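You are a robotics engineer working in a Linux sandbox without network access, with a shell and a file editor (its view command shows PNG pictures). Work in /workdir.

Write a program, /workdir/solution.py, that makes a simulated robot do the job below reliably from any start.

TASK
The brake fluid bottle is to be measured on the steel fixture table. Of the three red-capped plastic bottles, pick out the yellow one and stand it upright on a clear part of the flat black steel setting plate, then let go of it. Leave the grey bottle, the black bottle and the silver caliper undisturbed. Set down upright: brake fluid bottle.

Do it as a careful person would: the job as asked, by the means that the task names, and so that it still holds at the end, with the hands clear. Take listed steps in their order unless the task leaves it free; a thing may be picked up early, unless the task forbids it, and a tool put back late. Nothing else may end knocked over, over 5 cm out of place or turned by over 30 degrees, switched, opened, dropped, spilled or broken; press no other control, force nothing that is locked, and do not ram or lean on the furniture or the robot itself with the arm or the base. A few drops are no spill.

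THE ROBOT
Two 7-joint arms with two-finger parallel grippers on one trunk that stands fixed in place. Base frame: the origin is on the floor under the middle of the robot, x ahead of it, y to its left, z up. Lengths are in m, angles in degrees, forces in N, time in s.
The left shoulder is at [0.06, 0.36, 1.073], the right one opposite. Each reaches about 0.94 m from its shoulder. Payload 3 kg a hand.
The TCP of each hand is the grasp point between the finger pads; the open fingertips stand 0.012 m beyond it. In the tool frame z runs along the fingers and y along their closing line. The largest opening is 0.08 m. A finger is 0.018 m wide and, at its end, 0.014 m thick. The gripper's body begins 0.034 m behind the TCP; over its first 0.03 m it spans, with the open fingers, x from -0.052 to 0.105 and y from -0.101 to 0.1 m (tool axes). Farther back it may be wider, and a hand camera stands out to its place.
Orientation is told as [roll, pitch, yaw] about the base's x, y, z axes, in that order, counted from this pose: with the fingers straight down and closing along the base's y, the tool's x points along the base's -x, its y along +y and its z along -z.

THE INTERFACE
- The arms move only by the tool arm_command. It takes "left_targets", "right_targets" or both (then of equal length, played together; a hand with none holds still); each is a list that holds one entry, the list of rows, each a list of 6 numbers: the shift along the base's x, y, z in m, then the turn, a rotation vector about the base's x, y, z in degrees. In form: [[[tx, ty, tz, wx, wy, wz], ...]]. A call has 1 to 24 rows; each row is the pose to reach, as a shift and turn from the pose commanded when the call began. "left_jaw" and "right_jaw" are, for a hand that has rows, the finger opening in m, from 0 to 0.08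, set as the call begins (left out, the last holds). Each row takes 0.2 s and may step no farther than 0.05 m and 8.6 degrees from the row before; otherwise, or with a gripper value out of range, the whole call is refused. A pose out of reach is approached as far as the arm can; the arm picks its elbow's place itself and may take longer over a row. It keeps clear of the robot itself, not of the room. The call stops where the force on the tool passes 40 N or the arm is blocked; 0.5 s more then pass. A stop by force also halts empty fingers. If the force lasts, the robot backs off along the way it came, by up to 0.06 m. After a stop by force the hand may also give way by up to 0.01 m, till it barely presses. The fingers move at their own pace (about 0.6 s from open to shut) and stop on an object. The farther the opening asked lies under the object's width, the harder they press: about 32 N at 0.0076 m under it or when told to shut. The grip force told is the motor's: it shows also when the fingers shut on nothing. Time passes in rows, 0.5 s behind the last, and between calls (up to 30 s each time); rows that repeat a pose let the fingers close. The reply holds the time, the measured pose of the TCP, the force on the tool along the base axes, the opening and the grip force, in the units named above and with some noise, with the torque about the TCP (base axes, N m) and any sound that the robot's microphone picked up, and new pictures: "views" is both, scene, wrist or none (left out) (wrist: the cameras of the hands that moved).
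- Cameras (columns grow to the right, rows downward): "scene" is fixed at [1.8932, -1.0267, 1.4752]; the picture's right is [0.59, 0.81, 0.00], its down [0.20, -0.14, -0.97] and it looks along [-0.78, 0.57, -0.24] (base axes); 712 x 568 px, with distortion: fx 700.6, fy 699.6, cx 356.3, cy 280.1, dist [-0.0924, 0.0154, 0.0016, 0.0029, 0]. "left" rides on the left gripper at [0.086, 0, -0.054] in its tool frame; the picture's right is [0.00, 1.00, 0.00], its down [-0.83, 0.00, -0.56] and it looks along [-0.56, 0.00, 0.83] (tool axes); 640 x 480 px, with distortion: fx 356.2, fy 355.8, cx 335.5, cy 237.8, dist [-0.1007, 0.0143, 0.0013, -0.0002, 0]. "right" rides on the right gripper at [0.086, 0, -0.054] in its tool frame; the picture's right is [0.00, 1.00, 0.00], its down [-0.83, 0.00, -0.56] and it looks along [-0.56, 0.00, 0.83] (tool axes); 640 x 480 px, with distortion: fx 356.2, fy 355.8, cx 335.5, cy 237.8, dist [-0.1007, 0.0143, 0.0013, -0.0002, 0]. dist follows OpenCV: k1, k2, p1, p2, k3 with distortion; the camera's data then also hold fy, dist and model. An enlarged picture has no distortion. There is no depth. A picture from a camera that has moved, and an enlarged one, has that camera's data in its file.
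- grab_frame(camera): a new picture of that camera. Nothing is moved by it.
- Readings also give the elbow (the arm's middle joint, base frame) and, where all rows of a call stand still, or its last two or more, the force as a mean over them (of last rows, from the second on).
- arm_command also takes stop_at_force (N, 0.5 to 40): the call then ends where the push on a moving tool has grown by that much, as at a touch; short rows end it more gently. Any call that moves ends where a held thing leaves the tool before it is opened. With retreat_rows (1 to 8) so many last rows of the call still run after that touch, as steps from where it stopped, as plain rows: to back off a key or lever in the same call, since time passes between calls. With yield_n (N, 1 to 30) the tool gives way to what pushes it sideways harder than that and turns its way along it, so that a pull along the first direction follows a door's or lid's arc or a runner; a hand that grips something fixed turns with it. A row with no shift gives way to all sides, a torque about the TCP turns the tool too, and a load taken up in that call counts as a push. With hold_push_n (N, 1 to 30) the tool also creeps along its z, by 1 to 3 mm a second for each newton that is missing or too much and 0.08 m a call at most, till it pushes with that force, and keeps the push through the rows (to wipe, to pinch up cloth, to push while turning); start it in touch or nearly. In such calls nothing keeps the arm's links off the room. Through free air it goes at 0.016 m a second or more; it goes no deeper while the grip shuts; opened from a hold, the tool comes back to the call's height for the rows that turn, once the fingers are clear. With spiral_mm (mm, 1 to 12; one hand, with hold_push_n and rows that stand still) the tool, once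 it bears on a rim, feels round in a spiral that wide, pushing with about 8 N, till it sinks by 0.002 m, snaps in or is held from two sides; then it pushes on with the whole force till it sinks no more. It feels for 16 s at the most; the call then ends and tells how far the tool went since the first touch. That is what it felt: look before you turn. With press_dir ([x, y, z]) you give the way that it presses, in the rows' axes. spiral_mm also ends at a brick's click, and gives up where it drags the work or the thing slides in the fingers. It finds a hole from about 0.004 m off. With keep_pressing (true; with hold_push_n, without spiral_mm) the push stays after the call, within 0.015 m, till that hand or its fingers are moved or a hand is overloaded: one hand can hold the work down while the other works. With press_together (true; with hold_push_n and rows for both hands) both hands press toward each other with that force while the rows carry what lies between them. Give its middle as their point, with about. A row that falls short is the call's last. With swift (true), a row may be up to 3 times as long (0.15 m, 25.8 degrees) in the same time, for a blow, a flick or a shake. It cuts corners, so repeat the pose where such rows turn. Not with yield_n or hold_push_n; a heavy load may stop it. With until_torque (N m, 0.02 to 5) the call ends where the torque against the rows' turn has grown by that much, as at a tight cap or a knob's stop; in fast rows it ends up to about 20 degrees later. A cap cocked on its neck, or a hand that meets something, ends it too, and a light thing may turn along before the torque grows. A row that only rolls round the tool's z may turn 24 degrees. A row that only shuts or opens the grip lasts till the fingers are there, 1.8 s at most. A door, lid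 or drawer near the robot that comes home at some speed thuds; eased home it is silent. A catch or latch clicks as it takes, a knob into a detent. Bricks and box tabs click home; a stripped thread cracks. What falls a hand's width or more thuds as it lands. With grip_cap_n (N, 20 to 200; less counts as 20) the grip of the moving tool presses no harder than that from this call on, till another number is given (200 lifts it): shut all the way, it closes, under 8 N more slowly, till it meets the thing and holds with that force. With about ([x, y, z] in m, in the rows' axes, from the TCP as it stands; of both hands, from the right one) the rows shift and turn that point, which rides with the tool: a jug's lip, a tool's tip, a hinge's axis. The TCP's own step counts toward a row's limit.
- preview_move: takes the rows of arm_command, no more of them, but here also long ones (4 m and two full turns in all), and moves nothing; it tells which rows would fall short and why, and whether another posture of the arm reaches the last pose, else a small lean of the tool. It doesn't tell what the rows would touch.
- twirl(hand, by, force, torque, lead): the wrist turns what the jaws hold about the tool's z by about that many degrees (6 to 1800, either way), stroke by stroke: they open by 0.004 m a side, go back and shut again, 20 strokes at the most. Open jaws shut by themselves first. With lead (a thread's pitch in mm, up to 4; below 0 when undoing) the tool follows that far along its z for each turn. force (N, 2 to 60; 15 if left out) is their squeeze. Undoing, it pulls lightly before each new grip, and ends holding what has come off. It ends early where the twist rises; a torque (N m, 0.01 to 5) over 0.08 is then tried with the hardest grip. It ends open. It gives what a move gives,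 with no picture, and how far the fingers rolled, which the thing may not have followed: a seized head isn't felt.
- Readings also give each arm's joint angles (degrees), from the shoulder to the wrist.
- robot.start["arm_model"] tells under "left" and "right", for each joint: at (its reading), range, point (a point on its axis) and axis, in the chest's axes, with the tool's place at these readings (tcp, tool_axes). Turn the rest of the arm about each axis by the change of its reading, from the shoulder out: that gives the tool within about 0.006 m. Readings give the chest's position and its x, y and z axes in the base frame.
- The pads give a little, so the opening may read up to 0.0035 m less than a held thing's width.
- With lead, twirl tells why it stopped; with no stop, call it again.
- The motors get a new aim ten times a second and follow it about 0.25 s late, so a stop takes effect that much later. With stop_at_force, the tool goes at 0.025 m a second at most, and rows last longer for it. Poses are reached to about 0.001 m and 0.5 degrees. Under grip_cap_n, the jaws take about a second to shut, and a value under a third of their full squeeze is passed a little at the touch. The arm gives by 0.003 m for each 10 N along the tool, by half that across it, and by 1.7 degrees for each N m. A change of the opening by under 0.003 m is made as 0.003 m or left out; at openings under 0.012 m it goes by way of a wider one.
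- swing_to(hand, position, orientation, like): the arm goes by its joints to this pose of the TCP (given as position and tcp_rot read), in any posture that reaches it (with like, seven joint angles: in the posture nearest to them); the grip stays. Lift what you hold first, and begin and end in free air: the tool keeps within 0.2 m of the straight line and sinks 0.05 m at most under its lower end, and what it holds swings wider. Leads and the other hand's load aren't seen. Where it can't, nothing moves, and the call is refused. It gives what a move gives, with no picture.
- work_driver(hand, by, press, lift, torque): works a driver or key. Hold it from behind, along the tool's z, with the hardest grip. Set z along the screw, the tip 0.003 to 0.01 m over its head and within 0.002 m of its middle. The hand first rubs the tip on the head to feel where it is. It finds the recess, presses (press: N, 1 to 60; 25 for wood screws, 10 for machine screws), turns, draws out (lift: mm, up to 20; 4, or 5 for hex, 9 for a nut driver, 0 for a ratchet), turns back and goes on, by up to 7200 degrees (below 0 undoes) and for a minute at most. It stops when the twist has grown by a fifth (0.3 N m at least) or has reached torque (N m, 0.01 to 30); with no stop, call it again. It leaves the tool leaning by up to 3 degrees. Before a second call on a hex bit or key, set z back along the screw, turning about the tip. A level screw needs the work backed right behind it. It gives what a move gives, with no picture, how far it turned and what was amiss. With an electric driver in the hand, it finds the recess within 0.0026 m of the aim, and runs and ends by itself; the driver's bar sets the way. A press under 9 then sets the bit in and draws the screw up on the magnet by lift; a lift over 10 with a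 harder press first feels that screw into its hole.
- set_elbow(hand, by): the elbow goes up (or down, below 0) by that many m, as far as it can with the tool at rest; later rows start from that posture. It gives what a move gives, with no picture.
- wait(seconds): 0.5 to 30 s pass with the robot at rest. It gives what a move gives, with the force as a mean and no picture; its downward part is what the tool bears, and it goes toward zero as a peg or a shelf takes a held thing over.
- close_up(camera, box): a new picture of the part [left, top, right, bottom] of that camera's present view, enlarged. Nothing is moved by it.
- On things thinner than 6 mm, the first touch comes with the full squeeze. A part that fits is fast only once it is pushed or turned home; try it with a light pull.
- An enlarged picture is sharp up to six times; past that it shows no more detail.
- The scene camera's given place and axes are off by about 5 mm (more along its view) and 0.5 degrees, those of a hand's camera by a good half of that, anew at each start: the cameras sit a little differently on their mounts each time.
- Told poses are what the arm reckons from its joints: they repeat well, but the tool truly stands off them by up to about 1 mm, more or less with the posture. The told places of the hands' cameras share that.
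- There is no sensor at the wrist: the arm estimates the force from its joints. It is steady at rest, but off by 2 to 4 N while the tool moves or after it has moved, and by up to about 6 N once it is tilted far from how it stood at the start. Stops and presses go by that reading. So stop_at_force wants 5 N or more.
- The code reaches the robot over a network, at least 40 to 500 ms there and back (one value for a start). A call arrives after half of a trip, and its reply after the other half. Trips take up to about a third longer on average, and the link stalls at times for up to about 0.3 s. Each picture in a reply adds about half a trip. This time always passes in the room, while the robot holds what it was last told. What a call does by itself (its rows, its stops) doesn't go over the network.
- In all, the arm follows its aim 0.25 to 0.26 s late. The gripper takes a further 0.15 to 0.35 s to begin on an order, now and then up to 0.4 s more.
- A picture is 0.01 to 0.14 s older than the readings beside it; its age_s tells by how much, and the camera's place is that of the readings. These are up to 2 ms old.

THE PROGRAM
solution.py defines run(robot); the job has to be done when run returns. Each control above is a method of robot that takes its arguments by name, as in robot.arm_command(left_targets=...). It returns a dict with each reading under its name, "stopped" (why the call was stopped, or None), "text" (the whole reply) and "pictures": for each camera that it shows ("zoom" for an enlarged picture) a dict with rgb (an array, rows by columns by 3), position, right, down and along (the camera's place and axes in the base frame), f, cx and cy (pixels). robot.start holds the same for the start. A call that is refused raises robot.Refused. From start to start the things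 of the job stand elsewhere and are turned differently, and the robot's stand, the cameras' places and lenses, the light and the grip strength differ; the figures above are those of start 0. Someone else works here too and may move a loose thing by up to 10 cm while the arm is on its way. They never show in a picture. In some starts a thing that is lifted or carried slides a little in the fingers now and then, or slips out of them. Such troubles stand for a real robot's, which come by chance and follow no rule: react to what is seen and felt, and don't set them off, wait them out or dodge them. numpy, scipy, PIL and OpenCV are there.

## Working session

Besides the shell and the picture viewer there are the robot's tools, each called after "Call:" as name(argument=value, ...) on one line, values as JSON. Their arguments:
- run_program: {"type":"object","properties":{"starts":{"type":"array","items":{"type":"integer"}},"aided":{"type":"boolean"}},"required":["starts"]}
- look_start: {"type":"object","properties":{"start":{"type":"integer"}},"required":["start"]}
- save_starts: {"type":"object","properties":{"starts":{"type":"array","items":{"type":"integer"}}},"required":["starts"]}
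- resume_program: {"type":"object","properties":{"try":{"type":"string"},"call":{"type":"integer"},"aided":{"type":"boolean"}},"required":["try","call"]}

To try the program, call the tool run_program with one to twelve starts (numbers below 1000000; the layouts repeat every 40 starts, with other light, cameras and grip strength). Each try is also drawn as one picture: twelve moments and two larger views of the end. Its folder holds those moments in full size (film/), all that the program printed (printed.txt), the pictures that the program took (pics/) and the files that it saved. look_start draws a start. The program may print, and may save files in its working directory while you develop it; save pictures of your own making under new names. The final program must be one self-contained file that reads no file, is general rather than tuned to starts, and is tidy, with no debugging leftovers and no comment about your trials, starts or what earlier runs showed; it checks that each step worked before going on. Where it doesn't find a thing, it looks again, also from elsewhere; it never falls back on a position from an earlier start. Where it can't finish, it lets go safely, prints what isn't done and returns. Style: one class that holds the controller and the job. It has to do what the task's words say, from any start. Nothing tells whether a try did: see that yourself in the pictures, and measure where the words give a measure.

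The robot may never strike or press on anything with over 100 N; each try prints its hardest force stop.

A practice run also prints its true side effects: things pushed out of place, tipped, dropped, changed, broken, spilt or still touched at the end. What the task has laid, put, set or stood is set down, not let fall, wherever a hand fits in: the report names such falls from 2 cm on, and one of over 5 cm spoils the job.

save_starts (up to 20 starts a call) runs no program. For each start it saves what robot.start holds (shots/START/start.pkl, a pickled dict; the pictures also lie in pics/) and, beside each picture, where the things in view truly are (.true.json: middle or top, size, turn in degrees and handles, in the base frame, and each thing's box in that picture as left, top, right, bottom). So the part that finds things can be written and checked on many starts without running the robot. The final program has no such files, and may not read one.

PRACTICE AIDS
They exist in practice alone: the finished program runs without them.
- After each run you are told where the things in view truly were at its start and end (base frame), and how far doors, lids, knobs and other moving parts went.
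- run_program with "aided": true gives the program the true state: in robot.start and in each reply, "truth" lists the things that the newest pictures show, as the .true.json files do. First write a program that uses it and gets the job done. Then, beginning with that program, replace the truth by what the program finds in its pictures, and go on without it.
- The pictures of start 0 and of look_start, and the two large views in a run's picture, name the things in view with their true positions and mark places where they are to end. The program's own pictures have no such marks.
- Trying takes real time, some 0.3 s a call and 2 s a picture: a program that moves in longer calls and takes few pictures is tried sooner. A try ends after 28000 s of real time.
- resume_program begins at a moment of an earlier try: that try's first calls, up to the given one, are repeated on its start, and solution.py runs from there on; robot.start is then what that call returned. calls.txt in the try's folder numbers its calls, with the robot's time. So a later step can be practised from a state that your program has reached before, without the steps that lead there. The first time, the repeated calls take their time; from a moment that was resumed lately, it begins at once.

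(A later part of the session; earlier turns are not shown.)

View /workdir/m.png

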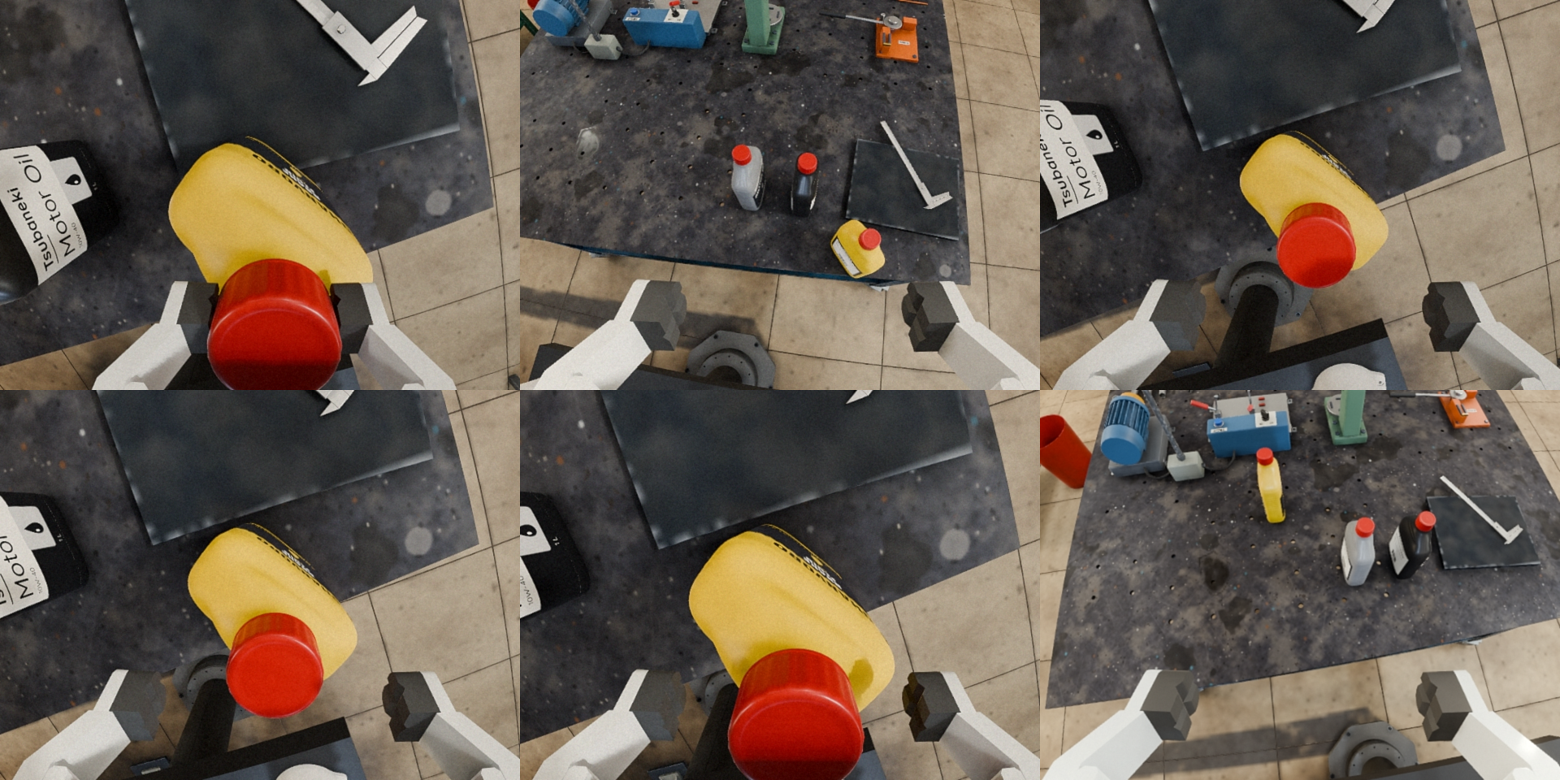

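```bash
cd /workdir && cat -n main.py | sed -n 1,420p
```

```text
     1	"""Stand the yellow brake fluid bottle on a clear part of the steel setting plate.
     2	
     3	Both hand cameras survey the table from above. The bottle is taken at its cap and carried
     4	just above the table, round the other bottles. Where one arm cannot reach both ends of the
     5	way, the bottle is stood on the table in between and the other arm goes on with it.
     6	"""
     7	import cv2
     8	import numpy as np
     9	from scipy import ndimage, sparse
    10	from scipy.optimize import least_squares, minimize
    11	from scipy.sparse.csgraph import dijkstra
    12	from scipy.spatial.transform import Rotation
    13	
    14	# The things of the job (m).
    15	CAP_RADIUS, CAP_HEIGHT = 0.0194, 0.020
    16	CAP_LEVEL = 0.215  # middle of the cap over the bottle's foot
    17	BODY_HALF = np.array([0.0585, 0.029])
    18	BODY_RADIUS, BODY_HEIGHT = 0.060, 0.158
    19	PLATE_HALF = np.array([0.125, 0.155])
    20	PLATE_HEIGHT = 0.018
    21	RED, YELLOW = (0, 16, 0.42), (50, 18, 0.3)  # hue and its spread (degrees), least saturation
    22	
    23	# The robot. Hand parts are rounded boxes in the tool frame: middle, half size, rounding.
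    24	SIDE = {"left": 1.0, "right": -1.0}
    25	FINGERS_DOWN = Rotation.from_matrix(np.diag([-1.0, 1.0, -1.0]))
    26	OPEN = 0.08
    27	WRIST_BEHIND, WRIST_ASIDE = 0.207, 0.088
    28	STRETCH_MIN, STRETCH_EASY, STRETCH_MAX = 0.28, 0.66, 0.708  # from shoulder to wrist
    29	HAND_PARTS = (
    30	    ((0.0, 0.0, -0.067), (0.030, 0.103, 0.033), 0.0),
    31	    ((0.026, 0.0, -0.060), (0.080, 0.030, 0.026), 0.0),
    32	    ((0.0, 0.0, -0.190), (0.0, 0.0, 0.050), 0.055),
    33	    ((-WRIST_ASIDE, 0.0, -WRIST_BEHIND), (0.0, 0.080, 0.0), 0.060),
    34	)
    35	# Where the hand camera sees a dark pad meet its white finger (tool frame, fingers shut).
    36	PAD_BORDER = np.vstack([np.linspace((0.0079, 0.0102, 0.0081), (0.0079, 0.0102, -0.0039), 8),
    37	                        np.linspace((0.0121, 0.0058, -0.0087), (-0.002, 0.0058, -0.0087), 8)])
    38	
    39	# How the job is done.
    40	UP = np.array([0.0, 0.0, 1.0])
    41	VIEWPOINTS = ((0.42, 0.26, 1.56), (0.56, 0.22, 1.52), (0.44, 0.46, 1.56), (0.33, 0.24, 1.58))
    42	TILTS = (20.0, 32.0, 45.0, 58.0)  # of the hand; more tilt reaches farther
    43	HOVER, CARRY_LIFT = 0.06, 0.016
    44	STAGE_LENGTH = 0.14  # carried between two looks
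    45	SLIDE_LIMIT = 0.006  # a bottle that has slid farther in the fingers is gripped anew
    46	LEAN_LIMIT = 0.025  # a bottle whose foot trails farther behind its cap is righted
    47	RELAY_COST = 0.5
    48	MAX_ROUNDS, MAX_STAGES = 24, 40
    49	MAX_SETBACKS = 4  # failed rounds in a row
    50	
    51	# Maps of the table: a fine one for pictures and a coarse one for routes.
    52	MAP_ORIGIN, MAP_END = np.array([0.24, -0.90]), np.array([1.14, 0.90])
    53	FINE, COARSE = 0.003, 0.01
    54	
    55	
    56	class BottleJob:
    57	    """Controller and job. A step that fails raises RuntimeError, and a new round begins."""
    58	
    59	    def __init__(self, robot):
    60	        self.robot = robot
    61	        self.readings = dict(robot.start)
    62	        self.commanded = {hand: self.pose(hand) for hand in SIDE}
    63	        chest = np.array(robot.start["chest position"])
    64	        self.shoulder = {hand: chest + [0.06, 0.36 * side, 0.0] for hand, side in SIDE.items()}
    65	        self.fine, self.coarse = self.grid(FINE), self.grid(COARSE)
    66	        self.cells = self.coarse.reshape(-1, 2)
    67	        self.links = self.grid_links(self.coarse.shape[:2])
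    68	        self.mount_error = {}  # of each hand's camera, in the tool frame
    69	        self.table_z = None
    70	        self.table_edge = None  # inward normal and offset of the near edge
    71	        self.cap = None  # middle of the yellow bottle's cap
    72	        self.yaw = None  # of the yellow bottle's long side
    73	        self.others = []  # middles of the other bottles' caps
    74	        self.plate = None  # x, y, yaw
    75	        self.clutter = np.zeros(self.fine.shape[:2], bool)  # what lies on the plate
    76	        self.holder = None  # the hand that grips the bottle
    77	        self.tilt = None
    78	        self.grip_z = None  # height of the gripping TCP with the bottle's foot on the table
    79	        self.grip_yaw = None  # the bottle's yaw less the hand's heading
    80	        self.grip_depth = None  # the cap's height over the TCP when it was gripped
    81	        self.slide = 0.0  # how far the cap has sunk in the fingers since then
    82	        self.trail = []  # the hand's poses since then, one list for each stage
    83	
    84	    # ------------------------------------------------------------------ geometry
    85	
    86	    @staticmethod
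    87	    def grid(step):
    88	        axes = [np.arange(low, high, step) for low, high in zip(MAP_ORIGIN, MAP_END)]
    89	        return np.stack(np.meshgrid(*axes, indexing="ij"), axis=-1)
    90	
    91	    @staticmethod
    92	    def grid_links(shape):
    93	        """Pairs of neighbouring cells, as two arrays of flat indices."""
    94	        index = np.arange(shape[0] * shape[1]).reshape(shape)
    95	        pairs = ((index[1:], index[:-1]), (index[:, 1:], index[:, :-1]),
    96	                 (index[1:, 1:], index[:-1, :-1]), (index[1:, :-1], index[:-1, 1:]))
    97	        return tuple(np.concatenate([pair[end].ravel() for pair in pairs]) for end in (0, 1))
    98	
    99	    @staticmethod
   100	    def sample(fine_map, xy):
   101	        index = np.moveaxis((xy - MAP_ORIGIN) / FINE, -1, 0)
   102	        return ndimage.map_coordinates(fine_map, index, order=1, mode="nearest")
   103	
   104	    @staticmethod
   105	    def turned(xy, degrees):
   106	        z = (xy[..., 0] + 1j * xy[..., 1]) * np.exp(1j * np.radians(degrees))
   107	        return np.stack([z.real, z.imag], axis=-1)
   108	
   109	    @staticmethod
   110	    def at_height(xy, z):
   111	        return np.concatenate([xy, np.full(xy.shape[:-1] + (1,), z)], axis=-1)
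   112	
   113	    @staticmethod
   114	    def box_distance(points, half):
   115	        """Distance from a box about the origin, below zero inside it."""
   116	        beyond = np.abs(points) - half
   117	        return np.linalg.norm(np.maximum(beyond, 0), axis=-1) + np.minimum(beyond.max(axis=-1), 0)
   118	
   119	    @staticmethod
   120	    def circle(radius, count=24):
   121	        angle = np.linspace(0, 2 * np.pi, count, endpoint=False)
   122	        return radius * np.stack([np.cos(angle), np.sin(angle)], axis=-1)
   123	
   124	    def footprint(self, xy, yaw):
   125	        """Outline of a bottle at each place; a circle that holds it where yaw is None."""
   126	        if yaw is None:
   127	            return xy[..., None, :] + self.circle(BODY_RADIUS)
   128	        unit = self.circle(1.0)
   129	        rounded = BODY_HALF * unit / np.linalg.norm(unit, ord=4, axis=1, keepdims=True)
   130	        return xy[..., None, :] + self.turned(rounded, np.asarray(yaw)[..., None])
   131	
   132	    def plate_distance(self, xy):
   133	        return self.box_distance(self.turned(xy - self.plate[:2], -self.plate[2]), PLATE_HALF)
   134	
   135	    def clutter_distances(self):
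   136	        if not self.clutter.any():
   137	            return np.ones(self.clutter.shape)
   138	        return ndimage.distance_transform_edt(~self.clutter) * FINE
   139	
   140	    # ------------------------------------------------------------------- cameras
   141	
   142	    @staticmethod
   143	    def lens(picture):
   144	        matrix = np.array([[picture["f"], 0, picture["cx"]],
   145	                           [0, picture.get("fy", picture["f"]), picture["cy"]], [0, 0, 1]])
   146	        axes = np.array([picture["right"], picture["down"], picture["along"]])
   147	        return matrix, np.asarray(picture.get("dist", np.zeros(5)), float), axes
   148	
   149	    def project(self, picture, points):
   150	        matrix, (k1, k2, p1, p2, k3), axes = self.lens(picture)
   151	        local = (points - picture["position"]) @ axes.T
   152	        x, y = np.moveaxis(local[..., :2] / np.maximum(local[..., 2:], 0.01), -1, 0)
   153	        r2 = np.minimum(x * x + y * y, 3.0)
   154	        radial = 1 + r2 * (k1 + r2 * (k2 + r2 * k3))
   155	        bent = np.stack([x * radial + 2 * p1 * x * y + p2 * (r2 + 2 * x * x),
   156	                         y * radial + 2 * p2 * x * y + p1 * (r2 + 2 * y * y)], axis=-1)
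   157	        return bent * matrix.diagonal()[:2] + matrix[:2, 2]
   158	
   159	    def rays(self, picture, pixels):
   160	        matrix, dist, axes = self.lens(picture)
   161	        flat = cv2.undistortPoints(pixels.reshape(-1, 1, 2).astype(float), matrix, dist)
   162	        return self.at_height(flat[:, 0], 1.0) @ axes
   163	
   164	    def measure_mount(self, hand, picture):
   165	        """Find how far the camera is off its told place, by where it shows the finger pads."""
   166	        position, rotation = self.pose(hand)
   167	        light = cv2.GaussianBlur(np.log(picture["rgb"].mean(axis=2) + 12), (0, 0), 1.0)
   168	        border = PAD_BORDER + [0, self.readings[f"{hand}_finger_gap"] / 2, 0]
   169	        error = np.zeros(3)
   170	        for step, aside in ((0.0012, 5.0), (0.0003, 2.0)):
   171	            errors = error + np.mgrid[-10:11, -10:11, -10:11].reshape(3, -1).T * step
   172	            contrast = np.zeros(len(errors))
   173	            for way in (-1, 1):
   174	                points = position + rotation.apply(border * [1, way, 1]) - rotation.apply(errors)[:, None]
   175	                u, v = np.moveaxis(self.project(picture, points), -1, 0)
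   176	                finger, pad = (ndimage.map_coordinates(light, [v, u + k * way * aside], order=1) for k in (1, -1))
   177	                contrast += np.tanh(finger - pad).mean(axis=1) / 2
   178	            error = errors[np.argmax(contrast)]
   179	        if contrast.max() > 0.48:
   180	            self.mount_error[hand] = error
   181	
   182	    def look(self, hand):
   183	        """A new picture of a hand's camera, with its true place and the corners of the fingers."""
   184	        picture = dict(self.robot.grab_frame(camera=hand)["pictures"][hand])
   185	        position, rotation = self.pose(hand)
   186	        if hand not in self.mount_error and hand != self.holder:
   187	            self.measure_mount(hand, picture)
   188	        picture["position"] = picture["position"] + rotation.apply(self.mount_error.get(hand, np.zeros(3)))
   189	        inner = self.readings[f"{hand}_finger_gap"] / 2 - 0.003
   190	        corners = np.array([(x, inner + y, z) for x in (-0.014, 0.014)
   191	                            for y, z in ((0, 0.015), (0.021, 0.015), (0, -0.04), (0.04, -0.04))])
   192	        picture["fingers"] = [position + rotation.apply(corners * [1, way, 1]) for way in (-1, 1)]
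   193	        return picture
   194	
   195	    def silhouette(self, picture, points):
   196	        """Mask of the pixels that the convex hull of these points covers."""
   197	        mask = np.zeros(picture["rgb"].shape[:2], np.uint8)
   198	        pixels = np.clip(self.project(picture, points), -5000, 5000).round().astype(np.int32)
   199	        return cv2.fillConvexPoly(mask, cv2.convexHull(pixels), 1)
   200	
   201	    def bottle_silhouette(self, picture, cap, yaw, lag=(0.0, 0.0, 0.0)):
   202	        """Mask of a bottle; lag is the level shift of its foot from under its cap."""
   203	        outline = self.footprint(np.zeros(2), yaw)
   204	        points = np.vstack([self.at_height(outline, -CAP_LEVEL),
   205	                            self.at_height(outline, BODY_HEIGHT - CAP_LEVEL),
   206	                            self.at_height(self.circle(CAP_RADIUS), -CAP_HEIGHT / 2)])
   207	        lean = Rotation.from_rotvec(np.cross(lag, UP) / CAP_LEVEL)
   208	        return self.silhouette(picture, cap + lean.apply(points))
   209	
   210	    def top_view(self, picture, z):
   211	        """Log colours of the level z on the fine map, and where no finger or bottle hides it."""
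   212	        hidden = self.bottle_silhouette(picture, self.cap, self.yaw)
   213	        for other in self.others:
   214	            hidden |= self.bottle_silhouette(picture, other, None)
   215	        for corners in picture["fingers"]:
   216	            hidden |= self.silhouette(picture, corners)
   217	        free = 1 - cv2.dilate(hidden, np.ones((15, 15), np.uint8))
   218	        pixels = self.project(picture, self.at_height(self.fine, z)).astype(np.float32)
   219	        colours = cv2.remap(picture["rgb"], pixels, None, cv2.INTER_LINEAR).astype(np.float32)
   220	        return np.log(colours + 12), cv2.remap(free, pixels, None, cv2.INTER_NEAREST) > 0
   221	
   222	    @staticmethod
   223	    def colour_mask(picture, hue, spread, saturation):
   224	        smooth = cv2.GaussianBlur(picture["rgb"].astype(np.float32) / 255, (0, 0), 0.7)
   225	        h, s, v = cv2.split(cv2.cvtColor(smooth, cv2.COLOR_RGB2HSV))
   226	        near = np.abs((h - hue + 180) % 360 - 180) < spread
   227	        return (near & (s > saturation) & (s * v > 0.2)).astype(np.uint8)
   228	
   229	    # --------------------------------------------------------------- the bottles
   230	
   231	    def fit_cap(self, picture, outline):
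   232	        """Middle of the upright cap that has this outline, or None if no cap has it."""
   233	        rays, eye = self.rays(picture, outline), picture["position"]
   234	        rays /= np.linalg.norm(rays, axis=1, keepdims=True)
   235	        if rays[:, 2].max() > -0.1:
   236	            return None
   237	
   238	        def misses(cap):
   239	            top, bottom = (eye[:2] + rays[:, :2] * (cap[2] + dz - eye[2]) / rays[:, 2:] - cap[:2]
   240	                           for dz in (CAP_HEIGHT / 2, -CAP_HEIGHT / 2))
   241	            span = bottom - top
   242	            share = np.clip(-(top * span).sum(1) / ((span * span).sum(1) + 1e-12), 0, 1)
   243	            return np.linalg.norm(top + share[:, None] * span, axis=1) - CAP_RADIUS
   244	
   245	        middle = rays.mean(axis=0)
   246	        guess = eye + middle * CAP_RADIUS / np.linalg.norm(rays - middle, axis=1).mean()
   247	        fit = least_squares(misses, guess, loss="cauchy", f_scale=0.0005, x_scale=0.01)
   248	        distance = np.linalg.norm(guess - eye)
   249	        tolerance = max(0.0006 + distance / picture["f"], 0.0018)
   250	        fits = np.mean(np.abs(fit.fun) < tolerance) > 0.75 and np.linalg.norm(fit.x - guess) < 0.35 * distance
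   251	        on_map = np.all((MAP_ORIGIN < fit.x[:2]) & (fit.x[:2] < MAP_END))
   252	        return fit.x if fits and on_map else None
   253	
   254	    def caps_in(self, picture):
   255	        """The red caps in a picture: each one's middle and how yellow the shoulder under it is."""
   256	        red = self.colour_mask(picture, *RED)
   257	        red = cv2.morphologyEx(red, cv2.MORPH_CLOSE, np.ones((3, 3), np.uint8))
   258	        yellow = self.colour_mask(picture, *YELLOW)
   259	        colours = cv2.GaussianBlur(picture["rgb"].astype(np.float32), (0, 0), 0.7)
   260	        redness = colours[..., 0] - colours[..., 1]
   261	        found = []
   262	        for contour in cv2.findContours(red, cv2.RETR_EXTERNAL, cv2.CHAIN_APPROX_SIMPLE)[0]:
   263	            hull = cv2.convexHull(contour)
   264	            if cv2.contourArea(hull) < 150:
   265	                continue
   266	            around = cv2.dilate(cv2.fillConvexPoly(np.zeros_like(red), hull, 1), np.ones((7, 7))) > 0
   267	            half_red = around & (redness > 0.5 * np.median(redness[around & (red > 0)]))
   268	            hull = cv2.convexHull(cv2.findNonZero(half_red.astype(np.uint8)))
   269	            blob = cv2.fillConvexPoly(np.zeros_like(red), hull, 1)
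   270	            outline = cv2.findContours(blob, cv2.RETR_EXTERNAL, cv2.CHAIN_APPROX_NONE)[0][0][:, 0]
   271	            inside = np.all((outline > 1) & (outline < np.array(red.shape[::-1]) - 2), axis=1)
   272	            cap = self.fit_cap(picture, outline[inside]) if inside.mean() > 0.65 else None
   273	            if cap is not None:
   274	                shoulder = self.silhouette(picture, cap + self.at_height(self.circle(0.032), -0.04))
   275	                shoulder &= 1 - blob
   276	                found.append((cap, (yellow & shoulder).sum() / max(shoulder.sum(), 1)))
   277	        return found
   278	
   279	    @staticmethod
   280	    def on_level(eye, point, z):
   281	        return eye + (point - eye) * (z - eye[2]) / (point[2] - eye[2])
   282	
   283	    @staticmethod
   284	    def triangulate(sightings):
   285	        """The point nearest to the lines of sight (eye, point, ...)."""
   286	        matrix, vector = np.zeros((3, 3)), np.zeros(3)
   287	        for eye, point, _ in sightings:
   288	            ray = (point - eye) / np.linalg.norm(point - eye)
   289	            across = np.eye(3) - 0.995 * np.outer(ray, ray)
   290	            matrix += across
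   291	            vector += across @ point
   292	        return np.linalg.solve(matrix, vector)
   293	
   294	    def group_caps(self, pictures):
   295	        """The sightings (eye, point, yellowness) of caps at the bottles' common height, by bottle."""
   296	        seen = [(picture["position"], *found) for picture in pictures for found in self.caps_in(picture)]
   297	        level = np.median([cap[2] for _, cap, _ in seen]) if seen else None
   298	        groups = []
   299	        for eye, cap, yellow in seen:
   300	            if abs(cap[2] - level) > 0.09:
   301	                continue
   302	            cap = self.on_level(eye, cap, level)
   303	            gaps = [np.inf if group[-1][0] is eye else np.linalg.norm(self.triangulate(group) - cap)
   304	                    for group in groups]
   305	            if min(gaps, default=np.inf) < 0.07:
   306	                groups[int(np.argmin(gaps))].append((eye, cap, yellow))
   307	            else:
   308	                groups.append([(eye, cap, yellow)])
   309	        return groups
   310	
   311	    def place_cap(self, sightings):
   312	        """A cap's middle; seen only once, it is taken to be of a bottle on the plate or on the table."""
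   313	        if len(sightings) > 1:
   314	            return self.triangulate(sightings)
   315	        low, high = (self.on_level(*sightings[0][:2], self.table_z + CAP_LEVEL + z) for z in (0, PLATE_HEIGHT))
   316	        return high if self.plate is not None and self.plate_distance(high[:2]) < 0 else low
   317	
   318	    def find_bottles(self, pictures):
   319	        """Place the upright bottles and the table's level; tell whether the yellow one is there."""
   320	        groups = self.group_caps(pictures)
   321	        votes = [sum(yellow - 0.4 for _, _, yellow in group) for group in groups]
   322	        if max(votes, default=0.0) <= 0:
   323	            return False
   324	        target = groups.pop(int(np.argmax(votes)))
   325	        levels = [self.triangulate(group)[2] for group in groups if len(group) > 1]
   326	        if not levels:
   327	            return False
   328	        self.table_z = np.median(levels) - CAP_LEVEL
   329	        self.cap, *self.others = [self.place_cap(group) for group in [target] + groups]
   330	        self.yaw = self.find_yaw(pictures)
   331	        return True
   332	
   333	    def best_stance(self, pictures, stances):
   334	        """The stance (yaw, lag) in which the bottle's outline best follows the border of the yellow."""
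   335	        scores = np.zeros(len(stances))
   336	        band = np.ones((7, 7), np.uint8)
   337	        for picture in pictures:
   338	            yellow = self.colour_mask(picture, *YELLOW)
   339	            for i, stance in enumerate(stances):
   340	                shape = self.bottle_silhouette(picture, self.cap, *stance)
   341	                inner, outer = shape - cv2.erode(shape, band), cv2.dilate(shape, band) - shape
   342	                scores[i] += cv2.mean(yellow, inner)[0] - cv2.mean(yellow, outer)[0]
   343	        return stances[np.argmax(scores)]
   344	
   345	    def find_yaw(self, pictures):
   346	        return self.best_stance(pictures, [(yaw, np.zeros(3)) for yaw in np.arange(0.0, 180.0, 3.0)])[0]
   347	
   348	    def find_lag(self, pictures, came_from):
   349	        """How far the bottle's foot has stayed behind on its way from that place."""
   350	        lags = np.linspace(0, 1, 15)[:, None] * (came_from - self.cap) * [1, 1, 0]
   351	        return self.best_stance(pictures, [(self.yaw, lag) for lag in lags])[1]
   352	
   353	    def follow_others(self, pictures):
   354	        """Take over the new place of another bottle that has been moved."""
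   355	        level = self.table_z + CAP_LEVEL
   356	        for picture in pictures:
   357	            seen = [self.on_level(picture["position"], cap, level) for cap, _ in self.caps_in(picture)
   358	                    if abs(cap[2] - level) < 0.05]
   359	            seen = [cap for cap in seen if np.linalg.norm(cap[:2] - self.cap[:2]) > 0.06]
   360	            missed = [i for i, other in enumerate(self.others)
   361	                      if all(np.linalg.norm(cap - other) > 0.02 for cap in seen)]
   362	            for cap in seen:
   363	                gaps = [np.linalg.norm(cap - other) for other in self.others]
   364	                if missed and min(gaps) > 0.02:
   365	                    moved = min(missed, key=gaps.__getitem__)
   366	                    missed.remove(moved)
   367	                    self.others[moved] = cap
   368	
   369	    # --------------------------------------------------- the plate and the table
   370	
   371	    def plate_evidence(self, pictures):
   372	        """Fine map: +1 for the plate's greenish black, -1 for the table's colour, 0 for unknown."""
   373	        total, views = np.zeros((2,) + self.fine.shape[:2], np.float32)
   374	        for picture in pictures:
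   375	            colours, visible = self.top_view(picture, self.table_z + PLATE_HEIGHT)
   376	            if not visible.any():
   377	                continue
   378	            colours = cv2.GaussianBlur(colours, (0, 0), 1.2)
   379	            light, tint = colours.mean(axis=2), colours[..., 1] - colours[..., 0]
   380	            dark = visible & (light < np.percentile(light[visible], 30) + 0.55)
   381	            tint -= np.median(tint[dark])
   382	            steel = dark & (tint < 0.3)
   383	            total += np.clip(tint / 0.045 - 1, -1, 1) * steel
   384	            views += steel
   385	        return total / np.maximum(views, 1)
   386	
   387	    def plate_score(self, evidence, plate):
   388	        """How well the evidence changes across this plate's rim: 1 at best."""
   389	        unit = self.circle(1.0, 160)
   390	        square = unit / np.abs(unit).max(axis=1, keepdims=True)
   391	        offsets = np.array([0.003, 0.008, 0.014, 0.02])[:, None, None]
   392	        inner, outer = (
   393	            self.sample(evidence, plate[:2] + self.turned(square * (PLATE_HALF + way * offsets), plate[2]))
   394	            for way in (-1, 1))
   395	        return (inner - outer).mean() / 2
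   396	
   397	    def find_plate(self, pictures):
   398	        """Place the plate, unless its known place fits about as well; tell whether it has a place."""
   399	        evidence = self.plate_evidence(pictures)
   400	        coarse = self.sample(cv2.blur(evidence, (3, 3)), self.coarse)
   401	        window = np.moveaxis(np.mgrid[-24:25, -24:25], 0, -1) * COARSE
   402	        candidates = []
   403	        for yaw in np.arange(-90.0, 90.0, 4.0):
   404	            distance = self.box_distance(self.turned(window, -yaw), PLATE_HALF)
   405	            kernel = np.clip(-distance / COARSE, -1, 1) * (np.abs(distance) < 0.035)
   406	            match = cv2.filter2D(coarse, -1, kernel, borderType=cv2.BORDER_CONSTANT)
   407	            candidates.append((match.max(), *self.cells[np.argmax(match)], yaw))
   408	        guess = np.array(max(candidates)[1:])
   409	        simplex = guess + np.vstack([np.zeros(3), np.diag([0.008, 0.008, 2.0])])
   410	        fit = minimize(lambda plate: -self.plate_score(evidence, plate), guess, method="Nelder-Mead",
   411	                       options={"initial_simplex": simplex, "xatol": 0.01})
   412	        known = 0.0 if self.plate is None else self.plate_score(evidence, self.plate)
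   413	        if -fit.fun > max(0.28, known + 0.1):
   414	            self.plate = fit.x
   415	        return self.plate is not None
   416	
   417	    def find_clutter(self, pictures):
   418	        """Renew, where it is in view, the map of the bright things that lie on the plate."""
   419	        seen, bright = np.zeros_like(self.clutter), np.zeros_like(self.clutter)
   420	        on_plate = self.plate_distance(self.fine) < -0.012
```

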